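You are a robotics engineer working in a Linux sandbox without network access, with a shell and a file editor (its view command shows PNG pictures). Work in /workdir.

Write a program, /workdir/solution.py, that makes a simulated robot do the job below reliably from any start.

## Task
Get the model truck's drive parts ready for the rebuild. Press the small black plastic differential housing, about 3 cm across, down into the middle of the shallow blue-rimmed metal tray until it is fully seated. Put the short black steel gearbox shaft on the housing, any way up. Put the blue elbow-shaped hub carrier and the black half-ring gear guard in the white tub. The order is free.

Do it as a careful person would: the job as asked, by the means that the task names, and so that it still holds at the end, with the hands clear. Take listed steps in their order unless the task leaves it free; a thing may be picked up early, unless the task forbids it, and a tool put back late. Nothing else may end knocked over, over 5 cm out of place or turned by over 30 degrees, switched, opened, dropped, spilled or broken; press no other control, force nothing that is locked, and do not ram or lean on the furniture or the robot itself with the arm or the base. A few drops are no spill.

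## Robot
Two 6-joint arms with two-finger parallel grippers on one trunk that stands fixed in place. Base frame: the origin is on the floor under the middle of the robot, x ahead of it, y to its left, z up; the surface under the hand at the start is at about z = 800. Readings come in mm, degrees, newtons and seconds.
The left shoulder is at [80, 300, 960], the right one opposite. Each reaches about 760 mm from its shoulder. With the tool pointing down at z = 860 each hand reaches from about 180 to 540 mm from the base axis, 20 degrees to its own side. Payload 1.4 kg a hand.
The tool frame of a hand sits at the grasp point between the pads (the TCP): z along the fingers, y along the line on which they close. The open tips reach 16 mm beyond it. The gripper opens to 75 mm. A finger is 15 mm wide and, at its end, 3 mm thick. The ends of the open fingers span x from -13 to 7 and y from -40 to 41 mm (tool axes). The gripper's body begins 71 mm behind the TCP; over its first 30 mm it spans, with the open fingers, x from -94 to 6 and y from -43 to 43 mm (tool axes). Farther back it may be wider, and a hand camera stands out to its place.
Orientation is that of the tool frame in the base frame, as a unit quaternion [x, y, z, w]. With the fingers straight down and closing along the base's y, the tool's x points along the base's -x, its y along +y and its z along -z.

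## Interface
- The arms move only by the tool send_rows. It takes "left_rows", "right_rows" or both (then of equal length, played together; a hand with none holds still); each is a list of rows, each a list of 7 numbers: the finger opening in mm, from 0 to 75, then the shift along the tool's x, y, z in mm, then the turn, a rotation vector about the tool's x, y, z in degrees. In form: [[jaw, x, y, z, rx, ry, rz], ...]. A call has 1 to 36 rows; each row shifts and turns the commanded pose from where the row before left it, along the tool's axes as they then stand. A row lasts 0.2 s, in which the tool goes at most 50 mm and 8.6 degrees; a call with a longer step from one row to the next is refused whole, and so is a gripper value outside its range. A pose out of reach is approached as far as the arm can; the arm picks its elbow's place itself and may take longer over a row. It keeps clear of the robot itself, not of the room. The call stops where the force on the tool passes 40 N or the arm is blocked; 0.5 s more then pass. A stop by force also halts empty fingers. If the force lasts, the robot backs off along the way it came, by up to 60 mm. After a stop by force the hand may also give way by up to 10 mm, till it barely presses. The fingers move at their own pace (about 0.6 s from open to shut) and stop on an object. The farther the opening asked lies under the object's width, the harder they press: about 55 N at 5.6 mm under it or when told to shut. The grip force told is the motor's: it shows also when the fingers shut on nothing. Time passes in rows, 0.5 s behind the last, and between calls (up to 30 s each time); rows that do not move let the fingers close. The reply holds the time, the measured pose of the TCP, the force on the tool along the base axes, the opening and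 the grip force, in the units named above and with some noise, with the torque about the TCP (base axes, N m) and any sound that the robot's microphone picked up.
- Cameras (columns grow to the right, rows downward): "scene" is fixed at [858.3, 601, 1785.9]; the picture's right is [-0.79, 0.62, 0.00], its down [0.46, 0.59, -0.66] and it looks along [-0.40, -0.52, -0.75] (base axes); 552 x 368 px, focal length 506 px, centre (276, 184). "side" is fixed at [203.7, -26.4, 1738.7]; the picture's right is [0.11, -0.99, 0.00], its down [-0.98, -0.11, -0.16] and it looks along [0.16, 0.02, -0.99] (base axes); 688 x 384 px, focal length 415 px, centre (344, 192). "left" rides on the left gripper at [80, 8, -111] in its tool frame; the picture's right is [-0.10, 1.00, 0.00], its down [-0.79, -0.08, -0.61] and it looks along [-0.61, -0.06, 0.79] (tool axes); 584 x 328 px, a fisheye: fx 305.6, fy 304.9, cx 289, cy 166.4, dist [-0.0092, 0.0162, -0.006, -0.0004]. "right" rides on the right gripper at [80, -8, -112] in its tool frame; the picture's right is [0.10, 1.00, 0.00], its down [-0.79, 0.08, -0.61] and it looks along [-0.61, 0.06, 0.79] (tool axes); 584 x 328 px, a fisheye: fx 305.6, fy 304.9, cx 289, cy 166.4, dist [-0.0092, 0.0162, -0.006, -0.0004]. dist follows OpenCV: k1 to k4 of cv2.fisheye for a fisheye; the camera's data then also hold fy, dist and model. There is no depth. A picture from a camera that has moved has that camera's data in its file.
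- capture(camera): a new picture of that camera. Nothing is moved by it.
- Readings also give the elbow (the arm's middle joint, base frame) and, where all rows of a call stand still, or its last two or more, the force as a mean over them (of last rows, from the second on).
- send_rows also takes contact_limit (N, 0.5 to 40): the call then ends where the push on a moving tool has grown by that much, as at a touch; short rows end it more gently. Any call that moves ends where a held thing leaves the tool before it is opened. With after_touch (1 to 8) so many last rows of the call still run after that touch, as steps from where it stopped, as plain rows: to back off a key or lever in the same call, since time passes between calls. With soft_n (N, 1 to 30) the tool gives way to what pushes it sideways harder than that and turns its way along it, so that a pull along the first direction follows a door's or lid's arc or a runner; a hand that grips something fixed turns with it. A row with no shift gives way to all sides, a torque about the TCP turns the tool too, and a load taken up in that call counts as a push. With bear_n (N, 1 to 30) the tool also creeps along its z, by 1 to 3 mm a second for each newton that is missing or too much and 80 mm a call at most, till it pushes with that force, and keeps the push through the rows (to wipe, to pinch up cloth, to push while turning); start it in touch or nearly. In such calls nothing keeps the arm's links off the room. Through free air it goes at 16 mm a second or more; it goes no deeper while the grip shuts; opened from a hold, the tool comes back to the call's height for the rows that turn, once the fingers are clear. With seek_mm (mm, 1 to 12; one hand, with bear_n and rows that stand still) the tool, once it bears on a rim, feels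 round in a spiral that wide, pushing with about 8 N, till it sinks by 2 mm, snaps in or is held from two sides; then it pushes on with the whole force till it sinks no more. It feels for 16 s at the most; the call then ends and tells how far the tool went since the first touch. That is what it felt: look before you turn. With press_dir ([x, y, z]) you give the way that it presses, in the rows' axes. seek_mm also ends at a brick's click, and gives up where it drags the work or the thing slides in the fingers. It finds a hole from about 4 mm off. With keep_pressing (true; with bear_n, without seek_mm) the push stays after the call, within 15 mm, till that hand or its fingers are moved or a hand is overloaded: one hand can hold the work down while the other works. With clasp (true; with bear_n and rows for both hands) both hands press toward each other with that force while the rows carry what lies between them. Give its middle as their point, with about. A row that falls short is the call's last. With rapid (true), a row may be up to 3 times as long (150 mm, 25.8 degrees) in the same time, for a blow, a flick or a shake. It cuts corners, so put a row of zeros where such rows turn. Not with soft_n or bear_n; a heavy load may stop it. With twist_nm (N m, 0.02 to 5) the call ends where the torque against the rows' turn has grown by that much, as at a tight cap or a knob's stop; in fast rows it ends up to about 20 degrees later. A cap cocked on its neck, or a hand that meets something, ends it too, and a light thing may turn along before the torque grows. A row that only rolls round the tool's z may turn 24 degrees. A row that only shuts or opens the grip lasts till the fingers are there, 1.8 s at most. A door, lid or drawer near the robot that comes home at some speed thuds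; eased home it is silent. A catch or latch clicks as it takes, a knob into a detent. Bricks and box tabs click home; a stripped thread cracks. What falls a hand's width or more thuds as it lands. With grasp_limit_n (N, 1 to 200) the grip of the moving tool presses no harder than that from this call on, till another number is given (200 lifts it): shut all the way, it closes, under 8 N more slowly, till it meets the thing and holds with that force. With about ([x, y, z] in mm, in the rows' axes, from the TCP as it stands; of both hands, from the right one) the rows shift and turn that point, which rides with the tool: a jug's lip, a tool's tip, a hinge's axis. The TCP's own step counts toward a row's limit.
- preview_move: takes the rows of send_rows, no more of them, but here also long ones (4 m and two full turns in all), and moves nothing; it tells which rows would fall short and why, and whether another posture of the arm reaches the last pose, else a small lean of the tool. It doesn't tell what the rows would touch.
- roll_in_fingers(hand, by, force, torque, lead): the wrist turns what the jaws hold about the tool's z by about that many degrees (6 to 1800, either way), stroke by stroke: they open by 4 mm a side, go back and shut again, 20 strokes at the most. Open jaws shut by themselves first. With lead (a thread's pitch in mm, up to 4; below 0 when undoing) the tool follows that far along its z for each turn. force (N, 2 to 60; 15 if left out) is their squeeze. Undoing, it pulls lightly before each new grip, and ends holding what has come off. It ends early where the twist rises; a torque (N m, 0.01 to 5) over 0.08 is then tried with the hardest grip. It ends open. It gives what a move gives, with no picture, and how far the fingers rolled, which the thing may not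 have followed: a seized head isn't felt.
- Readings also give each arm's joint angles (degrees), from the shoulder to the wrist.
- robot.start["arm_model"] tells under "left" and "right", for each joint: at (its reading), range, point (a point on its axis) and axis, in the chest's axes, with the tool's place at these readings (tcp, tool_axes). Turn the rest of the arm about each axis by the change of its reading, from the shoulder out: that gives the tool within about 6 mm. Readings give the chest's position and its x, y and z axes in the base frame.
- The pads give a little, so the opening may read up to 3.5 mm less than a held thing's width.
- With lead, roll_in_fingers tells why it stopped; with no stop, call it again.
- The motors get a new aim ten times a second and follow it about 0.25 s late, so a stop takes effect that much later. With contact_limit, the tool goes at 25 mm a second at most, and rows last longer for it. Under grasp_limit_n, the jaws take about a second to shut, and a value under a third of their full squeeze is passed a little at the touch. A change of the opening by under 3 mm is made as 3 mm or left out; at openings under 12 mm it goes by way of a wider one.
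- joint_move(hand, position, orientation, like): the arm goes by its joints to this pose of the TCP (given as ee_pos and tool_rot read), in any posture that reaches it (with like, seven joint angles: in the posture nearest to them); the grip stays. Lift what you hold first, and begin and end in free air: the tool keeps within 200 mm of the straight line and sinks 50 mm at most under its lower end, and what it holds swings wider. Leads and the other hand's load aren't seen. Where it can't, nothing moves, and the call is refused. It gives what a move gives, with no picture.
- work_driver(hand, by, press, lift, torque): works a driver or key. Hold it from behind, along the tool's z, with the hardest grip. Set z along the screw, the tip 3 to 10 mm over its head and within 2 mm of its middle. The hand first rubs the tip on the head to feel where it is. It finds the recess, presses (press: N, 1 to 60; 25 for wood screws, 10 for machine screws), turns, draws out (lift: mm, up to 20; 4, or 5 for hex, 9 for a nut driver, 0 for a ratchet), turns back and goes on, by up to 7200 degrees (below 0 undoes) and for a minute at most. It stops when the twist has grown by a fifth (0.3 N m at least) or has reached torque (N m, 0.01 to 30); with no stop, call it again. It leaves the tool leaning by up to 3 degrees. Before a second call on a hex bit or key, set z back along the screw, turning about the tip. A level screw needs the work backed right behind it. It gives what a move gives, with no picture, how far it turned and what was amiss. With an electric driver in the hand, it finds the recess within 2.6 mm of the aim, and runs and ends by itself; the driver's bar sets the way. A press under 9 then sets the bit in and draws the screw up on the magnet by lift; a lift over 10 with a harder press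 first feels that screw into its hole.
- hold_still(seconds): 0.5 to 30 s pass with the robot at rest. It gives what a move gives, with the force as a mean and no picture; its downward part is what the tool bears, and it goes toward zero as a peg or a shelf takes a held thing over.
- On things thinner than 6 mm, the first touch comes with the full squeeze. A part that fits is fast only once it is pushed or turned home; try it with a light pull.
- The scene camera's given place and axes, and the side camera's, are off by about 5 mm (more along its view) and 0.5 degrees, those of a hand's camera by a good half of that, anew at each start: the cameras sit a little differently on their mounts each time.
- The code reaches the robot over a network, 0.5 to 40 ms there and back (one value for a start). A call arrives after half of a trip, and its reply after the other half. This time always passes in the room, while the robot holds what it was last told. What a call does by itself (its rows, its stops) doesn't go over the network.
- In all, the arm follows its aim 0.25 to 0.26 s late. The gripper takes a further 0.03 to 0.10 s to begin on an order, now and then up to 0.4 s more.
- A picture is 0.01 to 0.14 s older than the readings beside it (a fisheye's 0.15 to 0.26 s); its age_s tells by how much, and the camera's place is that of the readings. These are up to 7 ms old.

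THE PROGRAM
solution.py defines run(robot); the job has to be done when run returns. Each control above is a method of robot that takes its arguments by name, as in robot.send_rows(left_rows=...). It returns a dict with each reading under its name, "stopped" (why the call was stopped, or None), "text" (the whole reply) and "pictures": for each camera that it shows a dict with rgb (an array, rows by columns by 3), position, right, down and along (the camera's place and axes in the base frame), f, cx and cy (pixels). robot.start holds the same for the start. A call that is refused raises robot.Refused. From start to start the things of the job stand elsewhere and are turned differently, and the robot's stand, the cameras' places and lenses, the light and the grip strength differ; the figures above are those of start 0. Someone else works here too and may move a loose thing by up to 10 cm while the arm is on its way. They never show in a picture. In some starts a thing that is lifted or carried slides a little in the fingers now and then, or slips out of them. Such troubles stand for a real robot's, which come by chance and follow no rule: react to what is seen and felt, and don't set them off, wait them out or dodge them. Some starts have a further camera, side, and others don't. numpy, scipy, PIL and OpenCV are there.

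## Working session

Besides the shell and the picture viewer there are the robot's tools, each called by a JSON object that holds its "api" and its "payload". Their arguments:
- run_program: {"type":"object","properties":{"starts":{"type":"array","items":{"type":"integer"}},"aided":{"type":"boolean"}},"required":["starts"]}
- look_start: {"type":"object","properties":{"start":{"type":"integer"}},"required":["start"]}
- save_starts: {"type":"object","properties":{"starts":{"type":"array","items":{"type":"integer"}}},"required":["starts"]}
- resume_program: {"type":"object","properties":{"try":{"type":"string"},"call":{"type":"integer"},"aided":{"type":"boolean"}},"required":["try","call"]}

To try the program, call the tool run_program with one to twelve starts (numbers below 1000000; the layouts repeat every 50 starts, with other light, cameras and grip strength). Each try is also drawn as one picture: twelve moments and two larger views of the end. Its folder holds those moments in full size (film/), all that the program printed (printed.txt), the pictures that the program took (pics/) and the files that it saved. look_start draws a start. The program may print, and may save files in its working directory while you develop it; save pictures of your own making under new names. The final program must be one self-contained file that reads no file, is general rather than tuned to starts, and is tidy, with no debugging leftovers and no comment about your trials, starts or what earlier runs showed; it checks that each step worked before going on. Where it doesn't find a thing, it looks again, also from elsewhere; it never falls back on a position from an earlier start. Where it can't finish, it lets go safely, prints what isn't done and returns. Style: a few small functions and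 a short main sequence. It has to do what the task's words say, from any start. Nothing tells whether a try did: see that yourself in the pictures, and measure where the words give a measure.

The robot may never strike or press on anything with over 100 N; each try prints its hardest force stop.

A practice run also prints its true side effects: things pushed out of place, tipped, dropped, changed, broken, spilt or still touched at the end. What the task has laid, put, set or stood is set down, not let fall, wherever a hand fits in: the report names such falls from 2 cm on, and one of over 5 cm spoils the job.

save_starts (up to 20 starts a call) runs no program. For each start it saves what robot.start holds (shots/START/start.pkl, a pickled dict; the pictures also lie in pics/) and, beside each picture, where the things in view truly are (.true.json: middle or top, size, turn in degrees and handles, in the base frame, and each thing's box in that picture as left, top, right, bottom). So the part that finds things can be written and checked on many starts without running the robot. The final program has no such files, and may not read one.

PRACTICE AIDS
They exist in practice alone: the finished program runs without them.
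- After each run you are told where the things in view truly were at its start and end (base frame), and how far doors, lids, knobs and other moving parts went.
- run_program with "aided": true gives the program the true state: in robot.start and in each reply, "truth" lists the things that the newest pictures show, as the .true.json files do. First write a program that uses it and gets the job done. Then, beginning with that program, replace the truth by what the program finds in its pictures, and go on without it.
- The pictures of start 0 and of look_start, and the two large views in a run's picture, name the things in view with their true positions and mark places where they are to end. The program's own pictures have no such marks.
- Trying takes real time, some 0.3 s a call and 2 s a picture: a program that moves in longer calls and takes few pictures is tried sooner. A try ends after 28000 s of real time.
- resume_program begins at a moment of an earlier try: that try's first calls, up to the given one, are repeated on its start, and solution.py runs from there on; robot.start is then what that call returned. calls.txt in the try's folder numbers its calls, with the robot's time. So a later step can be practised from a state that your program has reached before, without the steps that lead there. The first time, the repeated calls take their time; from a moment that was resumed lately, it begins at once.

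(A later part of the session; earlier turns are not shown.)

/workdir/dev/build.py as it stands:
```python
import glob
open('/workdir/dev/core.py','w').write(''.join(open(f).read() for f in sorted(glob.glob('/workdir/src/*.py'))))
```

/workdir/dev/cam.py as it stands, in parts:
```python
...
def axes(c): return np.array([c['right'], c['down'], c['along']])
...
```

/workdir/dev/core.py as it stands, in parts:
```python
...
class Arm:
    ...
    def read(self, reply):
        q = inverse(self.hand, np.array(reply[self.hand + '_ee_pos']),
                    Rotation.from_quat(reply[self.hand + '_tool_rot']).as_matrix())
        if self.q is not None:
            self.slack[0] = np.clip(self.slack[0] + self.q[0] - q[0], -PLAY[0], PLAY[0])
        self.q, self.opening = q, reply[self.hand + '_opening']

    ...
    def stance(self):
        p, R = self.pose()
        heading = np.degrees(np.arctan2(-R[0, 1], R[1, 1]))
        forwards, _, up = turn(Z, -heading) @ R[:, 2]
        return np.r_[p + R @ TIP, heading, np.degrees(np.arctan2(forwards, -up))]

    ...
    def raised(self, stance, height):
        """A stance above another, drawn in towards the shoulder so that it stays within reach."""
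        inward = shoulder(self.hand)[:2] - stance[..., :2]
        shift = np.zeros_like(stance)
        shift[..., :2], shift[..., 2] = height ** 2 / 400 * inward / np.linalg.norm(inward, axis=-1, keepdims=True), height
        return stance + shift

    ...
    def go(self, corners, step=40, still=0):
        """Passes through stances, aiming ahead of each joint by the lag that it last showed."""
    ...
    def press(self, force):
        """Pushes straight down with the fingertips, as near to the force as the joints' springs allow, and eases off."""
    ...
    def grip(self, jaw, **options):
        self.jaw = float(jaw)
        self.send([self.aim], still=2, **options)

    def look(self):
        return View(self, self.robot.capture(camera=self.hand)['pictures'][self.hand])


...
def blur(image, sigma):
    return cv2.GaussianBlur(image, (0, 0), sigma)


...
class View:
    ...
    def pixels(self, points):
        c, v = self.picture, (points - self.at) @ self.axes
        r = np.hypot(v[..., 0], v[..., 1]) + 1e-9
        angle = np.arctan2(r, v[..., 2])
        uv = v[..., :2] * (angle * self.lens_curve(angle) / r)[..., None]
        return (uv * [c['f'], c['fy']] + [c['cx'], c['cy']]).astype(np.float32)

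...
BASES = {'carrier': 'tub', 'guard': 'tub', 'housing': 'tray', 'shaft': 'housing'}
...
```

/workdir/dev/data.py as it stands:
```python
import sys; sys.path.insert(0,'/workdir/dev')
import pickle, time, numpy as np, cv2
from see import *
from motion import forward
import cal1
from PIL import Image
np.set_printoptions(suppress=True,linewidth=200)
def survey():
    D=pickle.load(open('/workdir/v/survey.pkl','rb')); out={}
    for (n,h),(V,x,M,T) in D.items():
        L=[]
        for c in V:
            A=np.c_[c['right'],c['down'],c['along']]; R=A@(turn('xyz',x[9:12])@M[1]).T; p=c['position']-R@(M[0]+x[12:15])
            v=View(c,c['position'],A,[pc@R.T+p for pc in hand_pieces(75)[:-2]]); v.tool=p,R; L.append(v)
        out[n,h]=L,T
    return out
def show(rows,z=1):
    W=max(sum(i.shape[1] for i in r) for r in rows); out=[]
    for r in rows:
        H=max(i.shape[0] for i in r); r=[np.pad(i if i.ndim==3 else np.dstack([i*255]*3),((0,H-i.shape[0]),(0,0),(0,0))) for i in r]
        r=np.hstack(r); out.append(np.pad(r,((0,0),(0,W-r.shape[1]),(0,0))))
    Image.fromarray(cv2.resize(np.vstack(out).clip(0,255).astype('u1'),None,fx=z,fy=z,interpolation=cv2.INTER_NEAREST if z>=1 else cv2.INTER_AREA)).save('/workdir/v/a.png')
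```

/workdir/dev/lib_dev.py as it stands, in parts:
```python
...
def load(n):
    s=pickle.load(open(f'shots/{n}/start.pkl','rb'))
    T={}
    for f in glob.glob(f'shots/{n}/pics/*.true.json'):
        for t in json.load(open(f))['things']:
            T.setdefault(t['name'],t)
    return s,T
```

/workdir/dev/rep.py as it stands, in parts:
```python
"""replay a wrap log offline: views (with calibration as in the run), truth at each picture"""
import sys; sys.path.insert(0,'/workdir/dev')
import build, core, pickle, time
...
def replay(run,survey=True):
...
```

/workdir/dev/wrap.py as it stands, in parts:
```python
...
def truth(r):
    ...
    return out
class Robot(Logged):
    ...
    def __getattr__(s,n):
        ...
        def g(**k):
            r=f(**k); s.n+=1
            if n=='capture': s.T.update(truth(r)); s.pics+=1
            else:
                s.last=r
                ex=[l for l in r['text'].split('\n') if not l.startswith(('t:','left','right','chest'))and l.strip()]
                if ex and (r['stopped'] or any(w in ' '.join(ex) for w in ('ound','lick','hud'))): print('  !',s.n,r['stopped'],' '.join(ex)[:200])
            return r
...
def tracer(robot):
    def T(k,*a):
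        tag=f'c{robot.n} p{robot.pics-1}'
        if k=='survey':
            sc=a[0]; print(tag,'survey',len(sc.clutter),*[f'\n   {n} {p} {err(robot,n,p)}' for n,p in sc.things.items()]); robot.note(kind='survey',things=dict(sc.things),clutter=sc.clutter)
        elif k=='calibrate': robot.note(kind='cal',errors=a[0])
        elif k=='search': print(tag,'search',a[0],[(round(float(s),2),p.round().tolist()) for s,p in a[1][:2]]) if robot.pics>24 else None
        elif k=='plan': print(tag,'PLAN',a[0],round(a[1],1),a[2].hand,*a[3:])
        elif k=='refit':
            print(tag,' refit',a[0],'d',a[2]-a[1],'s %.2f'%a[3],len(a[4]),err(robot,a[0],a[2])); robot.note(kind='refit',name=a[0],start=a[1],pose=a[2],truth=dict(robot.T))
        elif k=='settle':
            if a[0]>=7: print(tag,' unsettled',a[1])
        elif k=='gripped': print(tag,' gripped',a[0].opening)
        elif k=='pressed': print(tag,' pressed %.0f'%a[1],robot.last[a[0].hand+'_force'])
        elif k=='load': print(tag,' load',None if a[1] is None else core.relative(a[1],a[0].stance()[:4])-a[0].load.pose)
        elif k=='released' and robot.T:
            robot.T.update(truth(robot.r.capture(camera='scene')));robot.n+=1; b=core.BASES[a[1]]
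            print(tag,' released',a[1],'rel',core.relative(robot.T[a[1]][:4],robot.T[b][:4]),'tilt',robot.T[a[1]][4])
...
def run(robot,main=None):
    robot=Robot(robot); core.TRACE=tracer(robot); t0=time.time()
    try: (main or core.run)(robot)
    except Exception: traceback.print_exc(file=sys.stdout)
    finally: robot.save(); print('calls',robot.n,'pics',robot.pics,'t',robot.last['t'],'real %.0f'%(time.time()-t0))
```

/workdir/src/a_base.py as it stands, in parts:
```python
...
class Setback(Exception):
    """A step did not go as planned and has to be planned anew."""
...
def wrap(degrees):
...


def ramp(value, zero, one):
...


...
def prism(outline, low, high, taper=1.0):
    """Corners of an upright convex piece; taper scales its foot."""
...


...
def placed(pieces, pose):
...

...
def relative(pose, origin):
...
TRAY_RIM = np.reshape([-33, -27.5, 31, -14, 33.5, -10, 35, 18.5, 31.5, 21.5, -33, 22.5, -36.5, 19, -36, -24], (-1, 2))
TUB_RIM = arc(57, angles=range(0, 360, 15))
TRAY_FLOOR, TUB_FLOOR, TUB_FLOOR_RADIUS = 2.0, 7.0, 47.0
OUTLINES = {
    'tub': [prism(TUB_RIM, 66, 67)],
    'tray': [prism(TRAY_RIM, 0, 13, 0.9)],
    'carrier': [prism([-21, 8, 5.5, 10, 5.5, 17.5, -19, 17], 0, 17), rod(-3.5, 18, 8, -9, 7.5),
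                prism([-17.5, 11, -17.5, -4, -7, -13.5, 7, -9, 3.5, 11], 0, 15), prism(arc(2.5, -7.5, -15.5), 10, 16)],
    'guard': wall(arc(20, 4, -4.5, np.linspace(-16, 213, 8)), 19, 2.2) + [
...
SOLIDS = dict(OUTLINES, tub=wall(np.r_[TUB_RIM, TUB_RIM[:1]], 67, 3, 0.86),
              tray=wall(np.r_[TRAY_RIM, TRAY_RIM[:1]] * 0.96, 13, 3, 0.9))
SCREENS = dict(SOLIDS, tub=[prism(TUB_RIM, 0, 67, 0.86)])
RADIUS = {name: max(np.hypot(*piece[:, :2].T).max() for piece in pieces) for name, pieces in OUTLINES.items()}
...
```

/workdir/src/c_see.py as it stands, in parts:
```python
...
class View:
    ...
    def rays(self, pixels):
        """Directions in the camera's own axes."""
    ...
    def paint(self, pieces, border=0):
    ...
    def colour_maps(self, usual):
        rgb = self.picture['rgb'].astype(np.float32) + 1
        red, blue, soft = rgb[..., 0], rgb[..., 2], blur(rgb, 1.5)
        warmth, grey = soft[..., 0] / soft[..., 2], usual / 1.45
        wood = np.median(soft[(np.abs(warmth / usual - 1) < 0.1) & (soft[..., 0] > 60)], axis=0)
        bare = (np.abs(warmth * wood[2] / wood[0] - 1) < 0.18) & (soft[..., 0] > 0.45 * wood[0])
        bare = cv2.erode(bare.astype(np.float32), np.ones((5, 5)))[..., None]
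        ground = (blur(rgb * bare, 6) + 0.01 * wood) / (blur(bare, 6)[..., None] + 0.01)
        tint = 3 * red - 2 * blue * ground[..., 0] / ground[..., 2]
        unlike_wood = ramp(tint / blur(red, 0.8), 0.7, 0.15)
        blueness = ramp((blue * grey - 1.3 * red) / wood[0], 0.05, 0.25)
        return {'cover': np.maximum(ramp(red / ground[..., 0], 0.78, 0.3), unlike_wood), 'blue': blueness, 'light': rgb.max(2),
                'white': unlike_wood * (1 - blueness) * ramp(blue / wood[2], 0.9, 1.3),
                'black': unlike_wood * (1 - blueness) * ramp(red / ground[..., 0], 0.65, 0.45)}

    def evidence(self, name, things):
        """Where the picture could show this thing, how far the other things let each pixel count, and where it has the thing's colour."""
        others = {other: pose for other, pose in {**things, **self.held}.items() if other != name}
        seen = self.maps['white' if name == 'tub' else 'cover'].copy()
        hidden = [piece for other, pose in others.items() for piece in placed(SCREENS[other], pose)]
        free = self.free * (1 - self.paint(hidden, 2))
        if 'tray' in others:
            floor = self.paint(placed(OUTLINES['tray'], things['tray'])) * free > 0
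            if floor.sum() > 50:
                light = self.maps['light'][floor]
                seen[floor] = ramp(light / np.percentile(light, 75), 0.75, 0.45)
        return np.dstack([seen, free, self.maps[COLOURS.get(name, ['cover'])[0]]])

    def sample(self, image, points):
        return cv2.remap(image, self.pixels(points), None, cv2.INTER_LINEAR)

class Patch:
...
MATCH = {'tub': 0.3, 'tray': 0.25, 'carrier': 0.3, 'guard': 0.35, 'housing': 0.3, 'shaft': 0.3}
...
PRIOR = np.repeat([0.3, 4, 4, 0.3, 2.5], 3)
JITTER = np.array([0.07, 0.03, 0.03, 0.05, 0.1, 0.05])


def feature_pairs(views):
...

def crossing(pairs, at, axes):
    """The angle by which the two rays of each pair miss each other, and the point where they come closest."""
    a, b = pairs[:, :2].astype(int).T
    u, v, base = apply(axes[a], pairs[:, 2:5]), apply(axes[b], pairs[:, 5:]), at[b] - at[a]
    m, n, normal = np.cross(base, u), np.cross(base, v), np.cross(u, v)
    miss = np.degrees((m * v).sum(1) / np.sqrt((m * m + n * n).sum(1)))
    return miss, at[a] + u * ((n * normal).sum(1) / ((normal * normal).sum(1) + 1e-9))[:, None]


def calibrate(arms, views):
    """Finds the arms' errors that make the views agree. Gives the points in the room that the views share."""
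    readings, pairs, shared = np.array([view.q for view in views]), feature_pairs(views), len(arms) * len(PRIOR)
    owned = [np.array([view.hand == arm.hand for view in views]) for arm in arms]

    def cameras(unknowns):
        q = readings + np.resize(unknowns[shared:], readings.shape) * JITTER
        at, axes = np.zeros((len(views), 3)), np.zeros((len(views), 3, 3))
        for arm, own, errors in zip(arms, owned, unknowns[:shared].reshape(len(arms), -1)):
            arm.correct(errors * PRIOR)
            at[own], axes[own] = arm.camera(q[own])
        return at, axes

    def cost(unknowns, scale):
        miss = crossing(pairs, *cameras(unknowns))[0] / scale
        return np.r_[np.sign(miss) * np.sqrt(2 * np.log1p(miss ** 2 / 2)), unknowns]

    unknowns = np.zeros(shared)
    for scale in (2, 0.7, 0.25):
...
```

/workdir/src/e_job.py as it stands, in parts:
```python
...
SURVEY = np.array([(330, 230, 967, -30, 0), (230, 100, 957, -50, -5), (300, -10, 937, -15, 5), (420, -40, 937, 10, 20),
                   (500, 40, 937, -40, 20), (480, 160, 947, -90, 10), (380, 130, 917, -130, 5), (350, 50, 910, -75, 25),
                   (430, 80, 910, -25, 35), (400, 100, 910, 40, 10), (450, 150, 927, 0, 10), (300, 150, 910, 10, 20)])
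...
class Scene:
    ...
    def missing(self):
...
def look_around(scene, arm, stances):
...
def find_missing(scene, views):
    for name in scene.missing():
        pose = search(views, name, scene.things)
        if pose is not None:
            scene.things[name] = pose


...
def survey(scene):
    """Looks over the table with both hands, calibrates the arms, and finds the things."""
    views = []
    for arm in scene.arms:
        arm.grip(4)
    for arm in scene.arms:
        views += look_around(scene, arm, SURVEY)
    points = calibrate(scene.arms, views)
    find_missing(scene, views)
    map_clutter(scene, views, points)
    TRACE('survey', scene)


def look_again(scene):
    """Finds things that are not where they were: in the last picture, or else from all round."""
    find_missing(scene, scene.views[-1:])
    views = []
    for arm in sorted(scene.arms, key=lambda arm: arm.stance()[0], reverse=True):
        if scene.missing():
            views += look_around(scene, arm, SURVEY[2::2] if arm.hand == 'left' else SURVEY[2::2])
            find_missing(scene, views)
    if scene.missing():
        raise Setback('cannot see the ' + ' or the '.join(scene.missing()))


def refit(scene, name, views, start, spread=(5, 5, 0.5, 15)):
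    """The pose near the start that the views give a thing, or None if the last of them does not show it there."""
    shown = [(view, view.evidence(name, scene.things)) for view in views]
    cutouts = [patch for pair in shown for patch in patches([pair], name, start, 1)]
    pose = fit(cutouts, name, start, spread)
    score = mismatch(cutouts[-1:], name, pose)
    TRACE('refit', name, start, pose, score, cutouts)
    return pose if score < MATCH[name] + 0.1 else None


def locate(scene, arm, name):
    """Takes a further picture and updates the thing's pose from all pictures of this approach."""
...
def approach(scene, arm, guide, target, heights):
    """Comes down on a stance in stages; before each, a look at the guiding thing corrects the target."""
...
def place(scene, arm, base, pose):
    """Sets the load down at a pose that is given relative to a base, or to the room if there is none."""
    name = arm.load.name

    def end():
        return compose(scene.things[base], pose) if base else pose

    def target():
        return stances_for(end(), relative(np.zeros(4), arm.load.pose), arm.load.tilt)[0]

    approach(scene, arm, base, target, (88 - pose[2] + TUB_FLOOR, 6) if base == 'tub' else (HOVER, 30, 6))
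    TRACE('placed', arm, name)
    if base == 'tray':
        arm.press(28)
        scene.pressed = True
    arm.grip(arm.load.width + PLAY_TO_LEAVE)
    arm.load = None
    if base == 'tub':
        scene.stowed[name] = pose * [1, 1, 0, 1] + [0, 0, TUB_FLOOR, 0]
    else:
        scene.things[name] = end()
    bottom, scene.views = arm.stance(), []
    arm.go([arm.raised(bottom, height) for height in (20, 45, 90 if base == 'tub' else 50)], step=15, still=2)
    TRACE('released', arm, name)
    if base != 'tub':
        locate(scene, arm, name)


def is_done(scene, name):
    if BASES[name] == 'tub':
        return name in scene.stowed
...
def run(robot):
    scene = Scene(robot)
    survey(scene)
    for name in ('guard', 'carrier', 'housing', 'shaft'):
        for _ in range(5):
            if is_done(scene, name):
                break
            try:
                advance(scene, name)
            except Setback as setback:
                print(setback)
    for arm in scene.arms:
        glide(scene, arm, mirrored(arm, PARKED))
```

```bash
cd /workdir; python - <<'E'
import sys; sys.path.insert(0,'/workdir/dev')
from rep import *
arms,V,N=replay('021_start2'); v=V[31]; c=v.pixels(np.array([492,-93,867.])).astype(int); print(c)
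s=blur(v.picture['rgb'].astype('f4'),1.5); w=s[...,0]/s[...,2]/arms['right'].warmth
print((100*w[4:300:20,c[0]-160:c[0]+160:16]).astype(int)); print(s[4:300:20,c[0]-160:c[0]+160:16,2].astype(int))
E
```

```text
[284 144]
[[ 94  91  89  90  88  84  86  86  87  90  92  95  98  97 100  98  97  96  97  97]
 [ 93  94  92  91  90  91  89  88  86  94 101 100  98  97  97  97  96  97  96  97]
 [102  95  97  91  92  91  84  85 102  96  89  80  75  94  93  94  96  94  94  97]
 [103  94  93  90  90  89  86 104 102  95  88  86  84  80  87  91  91  91  92  97]
 [109  95  96  95  96  93  96  64  63  63  64  67  82  71  75  85  84  92  93  96]
 [ 96  95  95  95  97  94  67  65  64  64  65  67  66  67  68  70  90  93  93  99]
 [ 96  97  99  98  97  67  68  67  66  36  33  36  58  66  66  68  95 100 101  67]
 [105 103 100  97  98  70  68  66  73  43  15  21  55  65  66  69  98  60  58  60]
 [ 98  96  98  95  92  99  67  76  66  47  56  24  70  77  65  89 102  26  13  91]
 [188 104 101 103 100  98  78  77  68  63  60  64  78  77  80 100 102 101  98  99]
 [ 61  67 106 104  94  77  76  72  67  72  81  94  80  77  75  77  96  99  95  94]
 [ 78  61  64  76  71  73  73  76  95  89  71  68  83  86  73  74  75  97  94  94]
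 [ 94 100  58  75  68  69  70  88  61  81 109  66  92  87  75  72  73  75  90  60]
 [ 81 103  99  72  72  73  75  74  88  95  66  34  85 100  63  62  61  61  68  60]
 [ 97  83  65  75  67  67  75  77  61  71  70  69  69  68  69  63  61  60  59  71]]
[[ 95 102 102  97 102 108 105 107 102  97  87  75  66  66  68  70  69  69  71  75]
 [ 88  97 100 103 103 100  95  95  91  56  45  46  50  57  63  70  72  73  69  69]
 [ 27  90  87  95  95  97 109  96  49  63  71  79  86  46  57  62  67  76  74  70]
 [ 41  91  98 102  96  91  86  79  79  78  81  84  91  98  53  58  68  72  72  71]
 [ 49  89  91  95  88  87  83 161 189 168  83  16   4  38 114  62  69  64  69  68]
 [ 92 101  97  94  86  85 108 116 178 180  33  16  21  59  45 118  64  62  61  59]
 [103 100  92  91  94 140  89 100  91  68  73  77  21  84  79  76  69  58  43  20]
 [ 87  91  96 100  96 137  81 110  32  83  84  86  31 124 118  79  64  49  39  35]
 [101  94  92  89  59  31  87  28  45  52  57  25  29  28 132  91  74  51  63  78]
 [  5  49  68  84  94  93  25  28  50 157 139 178  30  27  27  82  76  75  81  82]
 [ 65  44  13  10  33  26  26  30  53  35  25  37  29  24  28  28  82  77  88  88]
 [  8  52  38  28  30  29  27  32  70  77  69  70  28  22  29  28  28  91  99  94]
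 [ 23  78  54  27  33  31  29  27  50  21  31  44  23  21  28  31  29  29  79  55]
 [ 57  64  68  30  28  27  26  27  37  55  95 162  23   9  34  45  54  55  49  50]
 [ 11  28  65   7  14  11   3   7  12  27  28  28  28  28  28  31  46  53  60  21]]
```

```bash
cd /workdir; python - <<'E'
s=open('src/c_see.py').read()
s=s.replace("ramp(blue / wood[2], 0.9, 1.3)","ramp(blue / wood[2], 0.6, 1.0)")
a=s.index("        others = {other"); b=s.index("        return np.dstack([seen")
s=s[:a]+'''        others = {other: pose for other, pose in {**things, **self.held}.items() if other != name}
        seen = self.maps['white' if name == 'tub' else 'cover'].copy()
        free = self.free * (1 - self.paint([piece for other in others for piece in placed(SCREENS[other], others[other])], 2))
        if name == 'tub':
            free *= 1 - self.maps['black']
        if 'tray' in others:
            inside = self.paint(placed(TRAY_MOUTH, others['tray'])) > 0
            if (inside * free).sum() > 50:
                light = self.maps['light'] / np.median(self.maps['light'][inside * free > 0])
                unlike_floor = np.maximum(ramp(light, 0.7, 0.45), ramp(light, 1.3, 1.6)) * (1 - self.maps['blue']) * inside
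                seen[inside] = cv2.morphologyEx(unlike_floor, cv2.MORPH_CLOSE, np.ones((5, 5)))[inside]
            free *= np.maximum(inside, 1 - self.paint(placed(OUTLINES['tray'], others['tray']), 2))
'''+s[b:]
s=s.replace('''def crossing(pairs''','''def fingertip_rays(arm, views):
    """The directions in which an arm's camera sees its open fingertips: they stay covered in all its pictures."""
    covered = np.percentile([view.maps['cover'] for view in views], 20, axis=0) > 0.5
    pixels = np.argwhere(cv2.morphologyEx(covered.astype(np.uint8), cv2.MORPH_OPEN, np.ones((3, 3))))[:, ::-1]
    view = views[0]
    tips = [np.average(pixels, 0, (np.hypot(*(pixels - near).T) < 25) * np.exp((near[1] - pixels[:, 1]) / 3))
            for near in view.pixels(view.at + (OPEN_TIPS - arm.lens) @ arm.lens_axes @ view.axes.T)]
    return view.rays(np.array(tips))


def crossing(pairs''')
s=s.replace('''    owned = [np.array([view.hand == arm.hand for view in views]) for arm in arms]
''','''    owned = [np.array([view.hand == arm.hand for view in views]) for arm in arms]
    tips = np.vstack([fingertip_rays(arm, [view for view in views if view.hand == arm.hand]) for arm in arms])
''')
s=s.replace('''        miss = crossing(pairs, *cameras(unknowns))[0] / scale
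''','''        miss = crossing(pairs, *cameras(unknowns))[0] / scale
        ways = np.vstack([(OPEN_TIPS - arm.lens) @ arm.lens_axes for arm in arms])
        miss = np.r_[miss, np.tile(np.cross(tips, ways / np.linalg.norm(ways, axis=1, keepdims=True)).ravel() / 0.002, 8)]
''')
s=s.replace("JITTER = np.array([0.07, 0.03, 0.03, 0.05, 0.1, 0.05])\n","JITTER = np.array([0.07, 0.03, 0.03, 0.05, 0.1, 0.05])\nOPEN_TIPS = np.array([[4.6, 39.4, 13.3], [4.6, -39.4, 13.3]])\n")
open('src/c_see.py','w').write(s)
s=open('src/a_base.py').read()
s=s.replace("SCREENS = dict(SOLIDS, tub=[prism(TUB_RIM, 0, 67, 0.86)])","SCREENS = dict(OUTLINES, tub=[prism(TUB_RIM, 0, 67, 0.86)], tray=[])\nTRAY_MOUTH = [prism((TRAY_RIM + [0.7, 2.5]) * [0.9, 0.86] - [0.7, 2.5], 12.5, 13)]")
s=s.replace("TUB_FLOOR_RADIUS = 2.0, 7.0, 47.0","TUB_FLOOR_RADIUS = 2.0, 4.0, 47.0")
open('src/a_base.py','w').write(s)
s=open('src/e_job.py').read()
s=s.replace('''    for arm in scene.arms:
        arm.grip(4)
''','')
a=s.index("def look_again"); b=s.index("def refit")
s=s[:a]+'''def look_again(scene, names):
    """Finds those of the things that are not where they were: in the last picture, or else from all round."""
    def lost():
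        return [name for name in names if name in scene.missing()]

    find_missing(scene, scene.views[-1:])
    views = []
    for arm in sorted(scene.arms, key=lambda arm: arm.stance()[0], reverse=True):
        if lost():
            views += look_around(scene, arm, SURVEY[[2, 3, 5, 7, 10]])
            find_missing(scene, views)
    if lost():
        raise Setback('cannot see the ' + ' or the '.join(lost()))


'''+s[b:]
s=s.replace("    look_again(scene)\n","    look_again(scene, (name, BASES[name]))\n")
s=s.replace('''    if pose is not None:
        arm.load = arm.load._replace(pose=relative(pose, here))
''','')
s=s.replace('''    if base == 'tray':
        arm.press(28)
''','''    if base == 'tray':
        arm.go(target() - [0, 0, 3, 0, 0], step=2)
        arm.press(28)
''')
s=s.replace("score < MATCH[name] + 0.1","score < 0.7")
s=s.replace("for _ in range(5):","for _ in range(3):")
s=s.replace("    approach(scene, arm, base, target, (88","    approach(scene, arm, 'tray' if base == 'housing' else base, target, (88")
s=s.replace("    if base != 'tub':\n        locate(scene, arm, name)\n","""    if base != 'tub':
        for height in (50, 100, 150):
            arm.go(arm.raised(bottom, height), still=2)
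            scene.views.append(arm.look())
            refit(scene, name, scene.views, scene.things[name])
""")
open('src/e_job.py','w').write(s)
s=open('dev/wrap.py').read()
s=s.replace("robot=Robot(robot); core.TRACE","sys.stdout=open('trace.txt','w',buffering=1); robot=Robot(robot); core.TRACE")
s=s.replace("            if n=='capture': s.T.update(truth(r)); s.pics+=1\n","            s.T.update(truth(r))\n            if n=='capture': s.pics+=1\n")
s=s.replace("        elif k=='released' and robot.T:\n            robot.T.update(truth(robot.r.capture(camera='scene')));robot.n+=1; b=core.BASES[a[1]]","""        elif k=='placed' and robot.T: print(tag,' in hand',core.relative(robot.T[a[1]][:4],a[0].stance()[:4])-a[0].load.pose,'tilt',robot.T[a[1]][4],'open',a[0].opening)
        elif k=='released' and robot.T:
            b=core.BASES[a[1]]""")
s=s.replace("elif k=='gripped': print(tag,' gripped',a[0].opening)","elif k=='gripped': print(tag,' gripped',a[0].opening,core.relative(robot.T[a[1]][:4],a[0].stance()[:4])-core.relative(np.zeros(4),a[2]) if robot.T else '')")
open('dev/wrap.py','w').write(s)
E
python dev/t_find.py 2>&1 | tail -8
```

```text
0 tub 0.08/-/0.69 -0.9 -1.9 -2.7   0|tray 0.07/-/0.55 -0.8 -1.9 -2.5   0|carr 0.07/-/0.94 -2.3 -1.1 -1.9   0|guar 0.06/-/0.51 -0.3 -1.2 -4.1   0|hous 0.09/-/0.52 -1.9 -0.4 -0.7  -1|shaf 0.12/-/0.48 -1.8 -1.0 -2.7  -4| 4.3 8.0
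1 tub 0.07/-/0.45 -0.6  0.9 -3.2   0|tray 0.04/-/0.49 -2.7  0.2 -3.3   1|carr 0.05/-/0.87 -1.8  0.4 -1.5   0|guar 0.07/-/0.37 -1.3  1.3 -4.3   1|hous 0.09/-/0.62 -1.7  0.3 -1.5  -1|shaf 0.08/-/0.49 -1.3  1.3 -1.2  -4| 3.9 7.9
2 tub 0.09/-/0.51  0.1  0.5 -2.3   0|tray 0.07/-/0.45 -2.2  0.4 -2.0   0|carr 0.12/-/0.55 -2.0  0.8  2.3   0|guar 0.17/-/0.38 -1.4  1.2 -3.8  -3|hous 0.06/-/0.56 -2.1  0.6 -1.0  -1|shaf 0.09/-/0.49 -1.6 -0.4  0.1  -3| 4.8 7.3
3 tub 0.10/-/0.68  0.0  1.3 -4.1   0|tray 0.04/-/0.47 -0.4  1.5 -3.9   1|carr 0.07/-/0.91 -1.1 -0.9  0.4   0|guar 0.07/-/0.51 -0.6  1.6 -5.4   0|hous 0.08/-/0.60 -1.6  0.6 -0.6  -1|shaf 0.11/-/0.48  0.5  0.1 -2.4  -3| 4.0 7.2
4 tub 0.09/-/0.72 -1.0  2.1 -3.3   0|tray 0.04/-/0.53 -2.3  3.1 -4.2  -1|carr 0.07/-/0.84 -1.8  3.0  0.4   0|guar 0.06/-/0.38 -2.1  4.0 -2.6  -1|hous 0.09/-/0.65 -1.7  1.9 -1.0   0|shaf 0.11/-/0.40 -1.7  2.0 -4.3  -3| 5.7 7.4
5 tub 0.09/-/0.72 -1.3  0.7 -3.2   0|tray 0.05/-/0.61 -1.7 -0.7 -3.4   1|carr 0.07/-/0.57 -1.4 -0.9  0.0   0|guar 0.07/-/0.46 -1.8  0.4 -5.4   0|hous 0.08/-/0.61 -1.8 -0.2  1.1   0|shaf 0.09/-/0.36 -1.7  0.3 -2.2  -3| 4.4 7.7
6 tub 0.10/-/0.61 -0.3 -0.1 -1.3   0|tray 0.05/-/0.57 -0.5 -0.1 -2.8   0|carr 0.07/-/0.92  0.6  0.7 -0.8  -1|guar 0.06/-/0.48  1.5  1.3 -4.5  -1|hous 0.09/-/0.64 -1.1  1.0 -0.6  -1|shaf 0.11/-/0.47 -0.8 -0.1 -1.6  -4| 5.0 7.7
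7 tub 0.07/-/0.63 -0.6 -1.0 -1.4   0|tray 0.04/-/0.37 -0.3 -1.6 -2.4   1|carr 0.07/-/0.60 -0.4 -2.2 -0.4   0|guar 0.07/-/0.50 -0.5 -0.3 -4.6   0|hous 0.06/-/0.56 -0.6 -0.0 -0.6  -1|shaf 0.10/-/0.51 -0.5 -1.5 -2.0  -3| 4.1 7.3
```

{"api": "run_program", "payload": {"starts": [0,1,3,4], "aided": true}}

```text
start 0: the program ran to its end; ended at 353 s after 273 calls; force stops 0; side effects: none; picture: runs/022_start0/film.png
truly, at the start (base frame, mm): differential housing middle [308.0, 60.0, 806.0], turned -121.0 degrees; blue parts tray top [520.0, 27.0, 802.0], turned -20.0 degrees; gearbox shaft middle [403.0, 73.0, 805.0], turned 139.0 degrees; blue hub carrier middle [429.0, -18.0, 808.0], turned -157.0 degrees; screw tub middle [581.0, -79.0, 834.0], turned 176.0 degrees; gear guard middle [534.0, 135.0, 810.0], turned 102.0 degrees; 8 mm socket screw middle [565.0, 324.0, 804.0], turned -90.0 degrees; swollen battery pack middle [575.0, -300.0, 815.0], turned -85.0 degrees; wire offcut middle [580.0, 265.0, 804.0], turned -90.0 degrees; wire offcut middle [620.0, 246.0, 804.0], turned -90.0 degrees; outer pack socket middle [626.0, 308.0, 806.0], turned -16.0 degrees; black battery lead middle [643.0, 386.0, 852.0]; red battery lead middle [649.0, 384.0, 853.0]; wire offcut middle [562.0, 511.0, 804.0], turned -90.0 degrees; slanted shim middle [675.0, 360.0, 804.0], turned -108.0 degrees; wide wedge shim middle [681.0, 343.0, 804.0], turned -90.0 degrees
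truly, at the end (base frame, mm): differential housing middle [518.0, 32.0, 808.0], turned 139.0 degrees; blue parts tray top [520.0, 28.0, 802.0], turned -20.0 degrees; gearbox shaft middle [518.0, 27.0, 817.0], turned -40.0 degrees; blue hub carrier middle [572.0, -78.0, 820.0], turned 38.0 degrees; screw tub middle [582.0, -79.0, 834.0], turned 176.0 degrees; gear guard middle [602.0, -68.0, 813.0], turned 107.0 degrees; swollen battery pack middle [575.0, -300.0, 815.0], turned -85.0 degrees; wire offcut middle [580.0, 265.0, 804.0], turned -90.0 degrees; black battery lead middle [643.0, 386.0, 852.0]; red battery lead middle [649.0, 384.0, 853.0]; black power lead middle [644.0, 484.0, 873.0]; outer pack socket middle [626.0, 308.0, 806.0], turned -16.0 degrees; red power lead middle [649.0, 477.0, 877.0]; front outer door latch middle [642.0, 497.0, 869.0], turned to 0.0 degrees (shut 0.0, open 90.0); wire offcut middle [620.0, 246.0, 804.0], turned -90.0 degrees; outer battery door middle [616.0, 557.0, 818.0], turned to 90.0 degrees (shut 0.0, open 90.0)
truly, parts that move: front right wheel hub turns from 0 (shut) to 360 (open) degrees: 0 at the start, 0 to 0 on the way, 0 at the end; steering wheel turns from -35 (shut) to 35 (open) degrees: -0 at the start, -0 to -0 on the way, -0 at the end; transmitter power switch slides from 0 (shut) to 8 (open) mm: 0 at the start, 0 to 0 on the way, 0 at the end; front outer door latch turns from 0 (shut) to 90 (open) degrees: 0 at the start, 0 to 0 on the way, 0 at the end; outer battery door turns from 0 (shut) to 90 (open) degrees: 90 at the start, 90 to 90 on the way, 90 at the end; throttle trigger slides from 0 (shut) to 12 (open) mm: -0 at the start, -0 to -0 on the way, -0 at the end

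start 1: the program ran to its end; ended at 350 s after 274 calls; force stops 0; side effects: none; picture: runs/022_start1/film.png
truly, at the start (base frame, mm): differential housing middle [507.0, 160.0, 806.0], turned -72.0 degrees; blue parts tray top [587.0, -18.0, 802.0], turned -153.0 degrees; gearbox shaft middle [394.0, 32.0, 805.0], turned 19.0 degrees; blue hub carrier middle [412.0, -72.0, 808.0], turned -132.0 degrees; screw tub middle [580.0, -150.0, 834.0], turned -90.0 degrees; gear guard middle [619.0, 130.0, 810.0], turned -134.0 degrees; swollen battery pack middle [625.0, -300.0, 815.0], turned -85.0 degrees; front right wheel hub middle [617.0, 409.0, 854.0], turned to 0.0 degrees (shut 0.0, open 360.0); wire offcut middle [630.0, 265.0, 804.0], turned -90.0 degrees; wire offcut middle [670.0, 246.0, 804.0], turned -90.0 degrees; outer pack socket middle [676.0, 308.0, 806.0], turned -16.0 degrees; black battery lead middle [693.0, 386.0, 852.0]; red battery lead middle [699.0, 384.0, 853.0]; slanted shim middle [725.0, 360.0, 804.0], turned -108.0 degrees; wide wedge shim middle [731.0, 343.0, 804.0], turned -90.0 degrees; black power lead middle [694.0, 484.0, 873.0]
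truly, at the end (base frame, mm): differential housing middle [588.0, -17.0, 808.0], turned -168.0 degrees; blue parts tray top [585.0, -16.0, 802.0], turned -152.0 degrees; gearbox shaft middle [582.0, -16.0, 820.0], turned 21.0 degrees; blue hub carrier middle [587.0, -133.0, 814.0], turned -122.0 degrees; screw tub middle [580.0, -150.0, 834.0], turned -90.0 degrees; gear guard middle [589.0, -165.0, 813.0], turned -71.0 degrees; front right wheel hub middle [617.0, 409.0, 854.0], turned to 0.0 degrees (shut 0.0, open 360.0); swollen battery pack middle [625.0, -300.0, 815.0], turned -85.0 degrees; wire offcut middle [630.0, 265.0, 804.0], turned -90.0 degrees; black battery lead middle [693.0, 386.0, 852.0]; black power lead middle [694.0, 484.0, 873.0]; red battery lead middle [699.0, 384.0, 853.0]; outer pack socket middle [676.0, 308.0, 806.0], turned -16.0 degrees; red power lead middle [699.0, 477.0, 877.0]; front outer door latch middle [692.0, 497.0, 869.0], turned to 0.0 degrees (shut 0.0, open 90.0); outer battery door middle [666.0, 557.0, 818.0], turned to 90.0 degrees (shut 0.0, open 90.0)
truly, parts that move: front right wheel hub turns from 0 (shut) to 360 (open) degrees: 0 at the start, 0 to 0 on the way, 0 at the end; steering wheel turns from -35 (shut) to 35 (open) degrees: -0 at the start, -0 to -0 on the way, -0 at the end; front outer door latch turns from 0 (shut) to 90 (open) degrees: 0 at the start, 0 to 0 on the way, 0 at the end; outer battery door turns from 0 (shut) to 90 (open) degrees: 90 at the start, 90 to 90 on the way, 90 at the end; transmitter power switch slides from 0 (shut) to 8 (open) mm: 0 at the start, 0 to 0 on the way, 0 at the end; throttle trigger slides from 0 (shut) to 12 (open) mm: -0 at the start, -0 to -0 on the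 way, -0 at the end

start 3: the program ran to its end; ended at 325 s after 240 calls; force stops 0; side effects: none; picture: runs/022_start3/film.png
truly, at the start (base frame, mm): differential housing middle [378.0, 99.0, 806.0], turned -85.0 degrees; blue parts tray top [586.0, 137.0, 802.0], turned 67.0 degrees; gearbox shaft middle [340.0, -143.0, 805.0], turned -96.0 degrees; blue hub carrier middle [290.0, 78.0, 808.0], turned -68.0 degrees; screw tub middle [594.0, -110.0, 834.0], turned -180.0 degrees; gear guard middle [608.0, 40.0, 810.0], turned 155.0 degrees; swollen battery pack middle [575.0, -300.0, 815.0], turned -85.0 degrees; wire offcut middle [580.0, 265.0, 804.0], turned -90.0 degrees; front right wheel hub middle [567.0, 409.0, 854.0], turned to 0.0 degrees (shut 0.0, open 360.0); outer pack socket middle [626.0, 308.0, 806.0], turned -16.0 degrees; wire offcut middle [620.0, 246.0, 804.0], turned -90.0 degrees; black battery lead middle [643.0, 386.0, 852.0]; blue parts tray middle [583.0, 136.0, 806.0], turned 87.0 degrees; red battery lead middle [649.0, 384.0, 853.0]; wire offcut middle [562.0, 511.0, 804.0], turned -90.0 degrees; slanted shim middle [675.0, 360.0, 804.0], turned -108.0 degrees
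truly, at the end (base frame, mm): differential housing middle [586.0, 137.0, 808.0], turned -148.0 degrees; blue parts tray top [586.0, 137.0, 802.0], turned 68.0 degrees; gearbox shaft middle [588.0, 136.0, 817.0], turned 45.0 degrees; blue hub carrier middle [290.0, 78.0, 808.0], turned -68.0 degrees; screw tub middle [594.0, -110.0, 834.0], turned -180.0 degrees; gear guard middle [590.0, -92.0, 814.0], turned -179.0 degrees; front right wheel hub middle [567.0, 409.0, 854.0], turned to 0.0 degrees (shut 0.0, open 360.0); 8 mm socket screw middle [565.0, 324.0, 804.0], turned -90.0 degrees; swollen battery pack middle [575.0, -300.0, 815.0], turned -85.0 degrees; wire offcut middle [562.0, 511.0, 804.0], turned -90.0 degrees; wire offcut middle [580.0, 265.0, 804.0], turned -90.0 degrees; balance lead middle [620.0, 450.0, 849.0]; black battery lead middle [643.0, 386.0, 852.0]; red battery lead middle [649.0, 384.0, 853.0]; black power lead middle [644.0, 484.0, 873.0]; red power lead middle [649.0, 477.0, 877.0]
truly, parts that move: front right wheel hub turns from 0 (shut) to 360 (open) degrees: 0 at the start, 0 to 0 on the way, 0 at the end; steering wheel turns from -35 (shut) to 35 (open) degrees: -0 at the start, -0 to -0 on the way, -0 at the end; outer battery door turns from 0 (shut) to 90 (open) degrees: 90 at the start, 90 to 90 on the way, 90 at the end; transmitter power switch slides from 0 (shut) to 8 (open) mm: 0 at the start, 0 to 0 on the way, 0 at the end; throttle trigger slides from 0 (shut) to 12 (open) mm: -0 at the start, -0 to -0 on the way, -0 at the end; front outer door latch turns from 0 (shut) to 90 (open) degrees: 0 at the start, 0 to 0 on the way, 0 at the end

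start 4: the program ran to its end; ended at 403 s after 276 calls; force stops 0; side effects: none; picture: runs/022_start4/film.png
truly, at the start (base frame, mm): differential housing middle [410.0, -48.0, 806.0], turned -29.0 degrees; blue parts tray top [614.0, 39.0, 802.0], turned -108.0 degrees; gearbox shaft middle [470.0, -63.0, 805.0], turned -160.0 degrees; blue hub carrier middle [352.0, -23.0, 808.0], turned 61.0 degrees; screw tub middle [530.0, -150.0, 834.0], turned -90.0 degrees; gear guard middle [515.0, 123.0, 810.0], turned 93.0 degrees; swollen battery pack middle [575.0, -300.0, 815.0], turned -85.0 degrees; front right wheel hub middle [567.0, 409.0, 854.0], turned to 0.0 degrees (shut 0.0, open 360.0); wire offcut middle [580.0, 265.0, 804.0], turned -90.0 degrees; outer pack socket middle [626.0, 308.0, 806.0], turned -16.0 degrees; wire offcut middle [620.0, 246.0, 804.0], turned -90.0 degrees; black battery lead middle [643.0, 386.0, 852.0]; red battery lead middle [649.0, 384.0, 853.0]; wire offcut middle [562.0, 511.0, 804.0], turned -90.0 degrees; slanted shim middle [675.0, 360.0, 804.0], turned -108.0 degrees; wide wedge shim middle [681.0, 343.0, 804.0], turned -90.0 degrees
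truly, at the end (base frame, mm): differential housing middle [615.0, 37.0, 808.0], turned 38.0 degrees; blue parts tray top [613.0, 38.0, 802.0], turned -112.0 degrees; gearbox shaft middle [610.0, 37.0, 817.0], turned -119.0 degrees; blue hub carrier middle [537.0, -148.0, 813.0], turned 64.0 degrees; screw tub middle [527.0, -159.0, 834.0], turned -87.0 degrees; gear guard middle [532.0, -181.0, 813.0], turned -4.0 degrees; front right wheel hub middle [567.0, 409.0, 854.0], turned to 0.0 degrees (shut 0.0, open 360.0); 8 mm socket screw middle [565.0, 324.0, 804.0], turned -90.0 degrees; swollen battery pack middle [575.0, -300.0, 815.0], turned -85.0 degrees; wire offcut middle [580.0, 265.0, 804.0], turned -90.0 degrees; black battery lead middle [643.0, 386.0, 852.0]; red battery lead middle [649.0, 384.0, 853.0]; black power lead middle [644.0, 484.0, 873.0]; red power lead middle [649.0, 477.0, 877.0]; outer pack socket middle [626.0, 308.0, 806.0], turned -16.0 degrees; front outer door latch middle [642.0, 497.0, 869.0], turned to 0.0 degrees (shut 0.0, open 90.0)
truly, parts that move: front right wheel hub turns from 0 (shut) to 360 (open) degrees: 0 at the start, 0 to 0 on the way, 0 at the end; steering wheel turns from -35 (shut) to 35 (open) degrees: -0 at the start, -0 to -0 on the way, -0 at the end; front outer door latch turns from 0 (shut) to 90 (open) degrees: 0 at the start, 0 to 0 on the way, 0 at the end; outer battery door turns from 0 (shut) to 90 (open) degrees: 90 at the start, 90 to 90 on the way, 90 at the end; transmitter power switch slides from 0 (shut) to 8 (open) mm: 0 at the start, 0 to 0 on the way, 0 at the end; throttle trigger slides from 0 (shut) to 12 (open) mm: -0 at the start, -0 to -0 on the way, -0 at the end
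```

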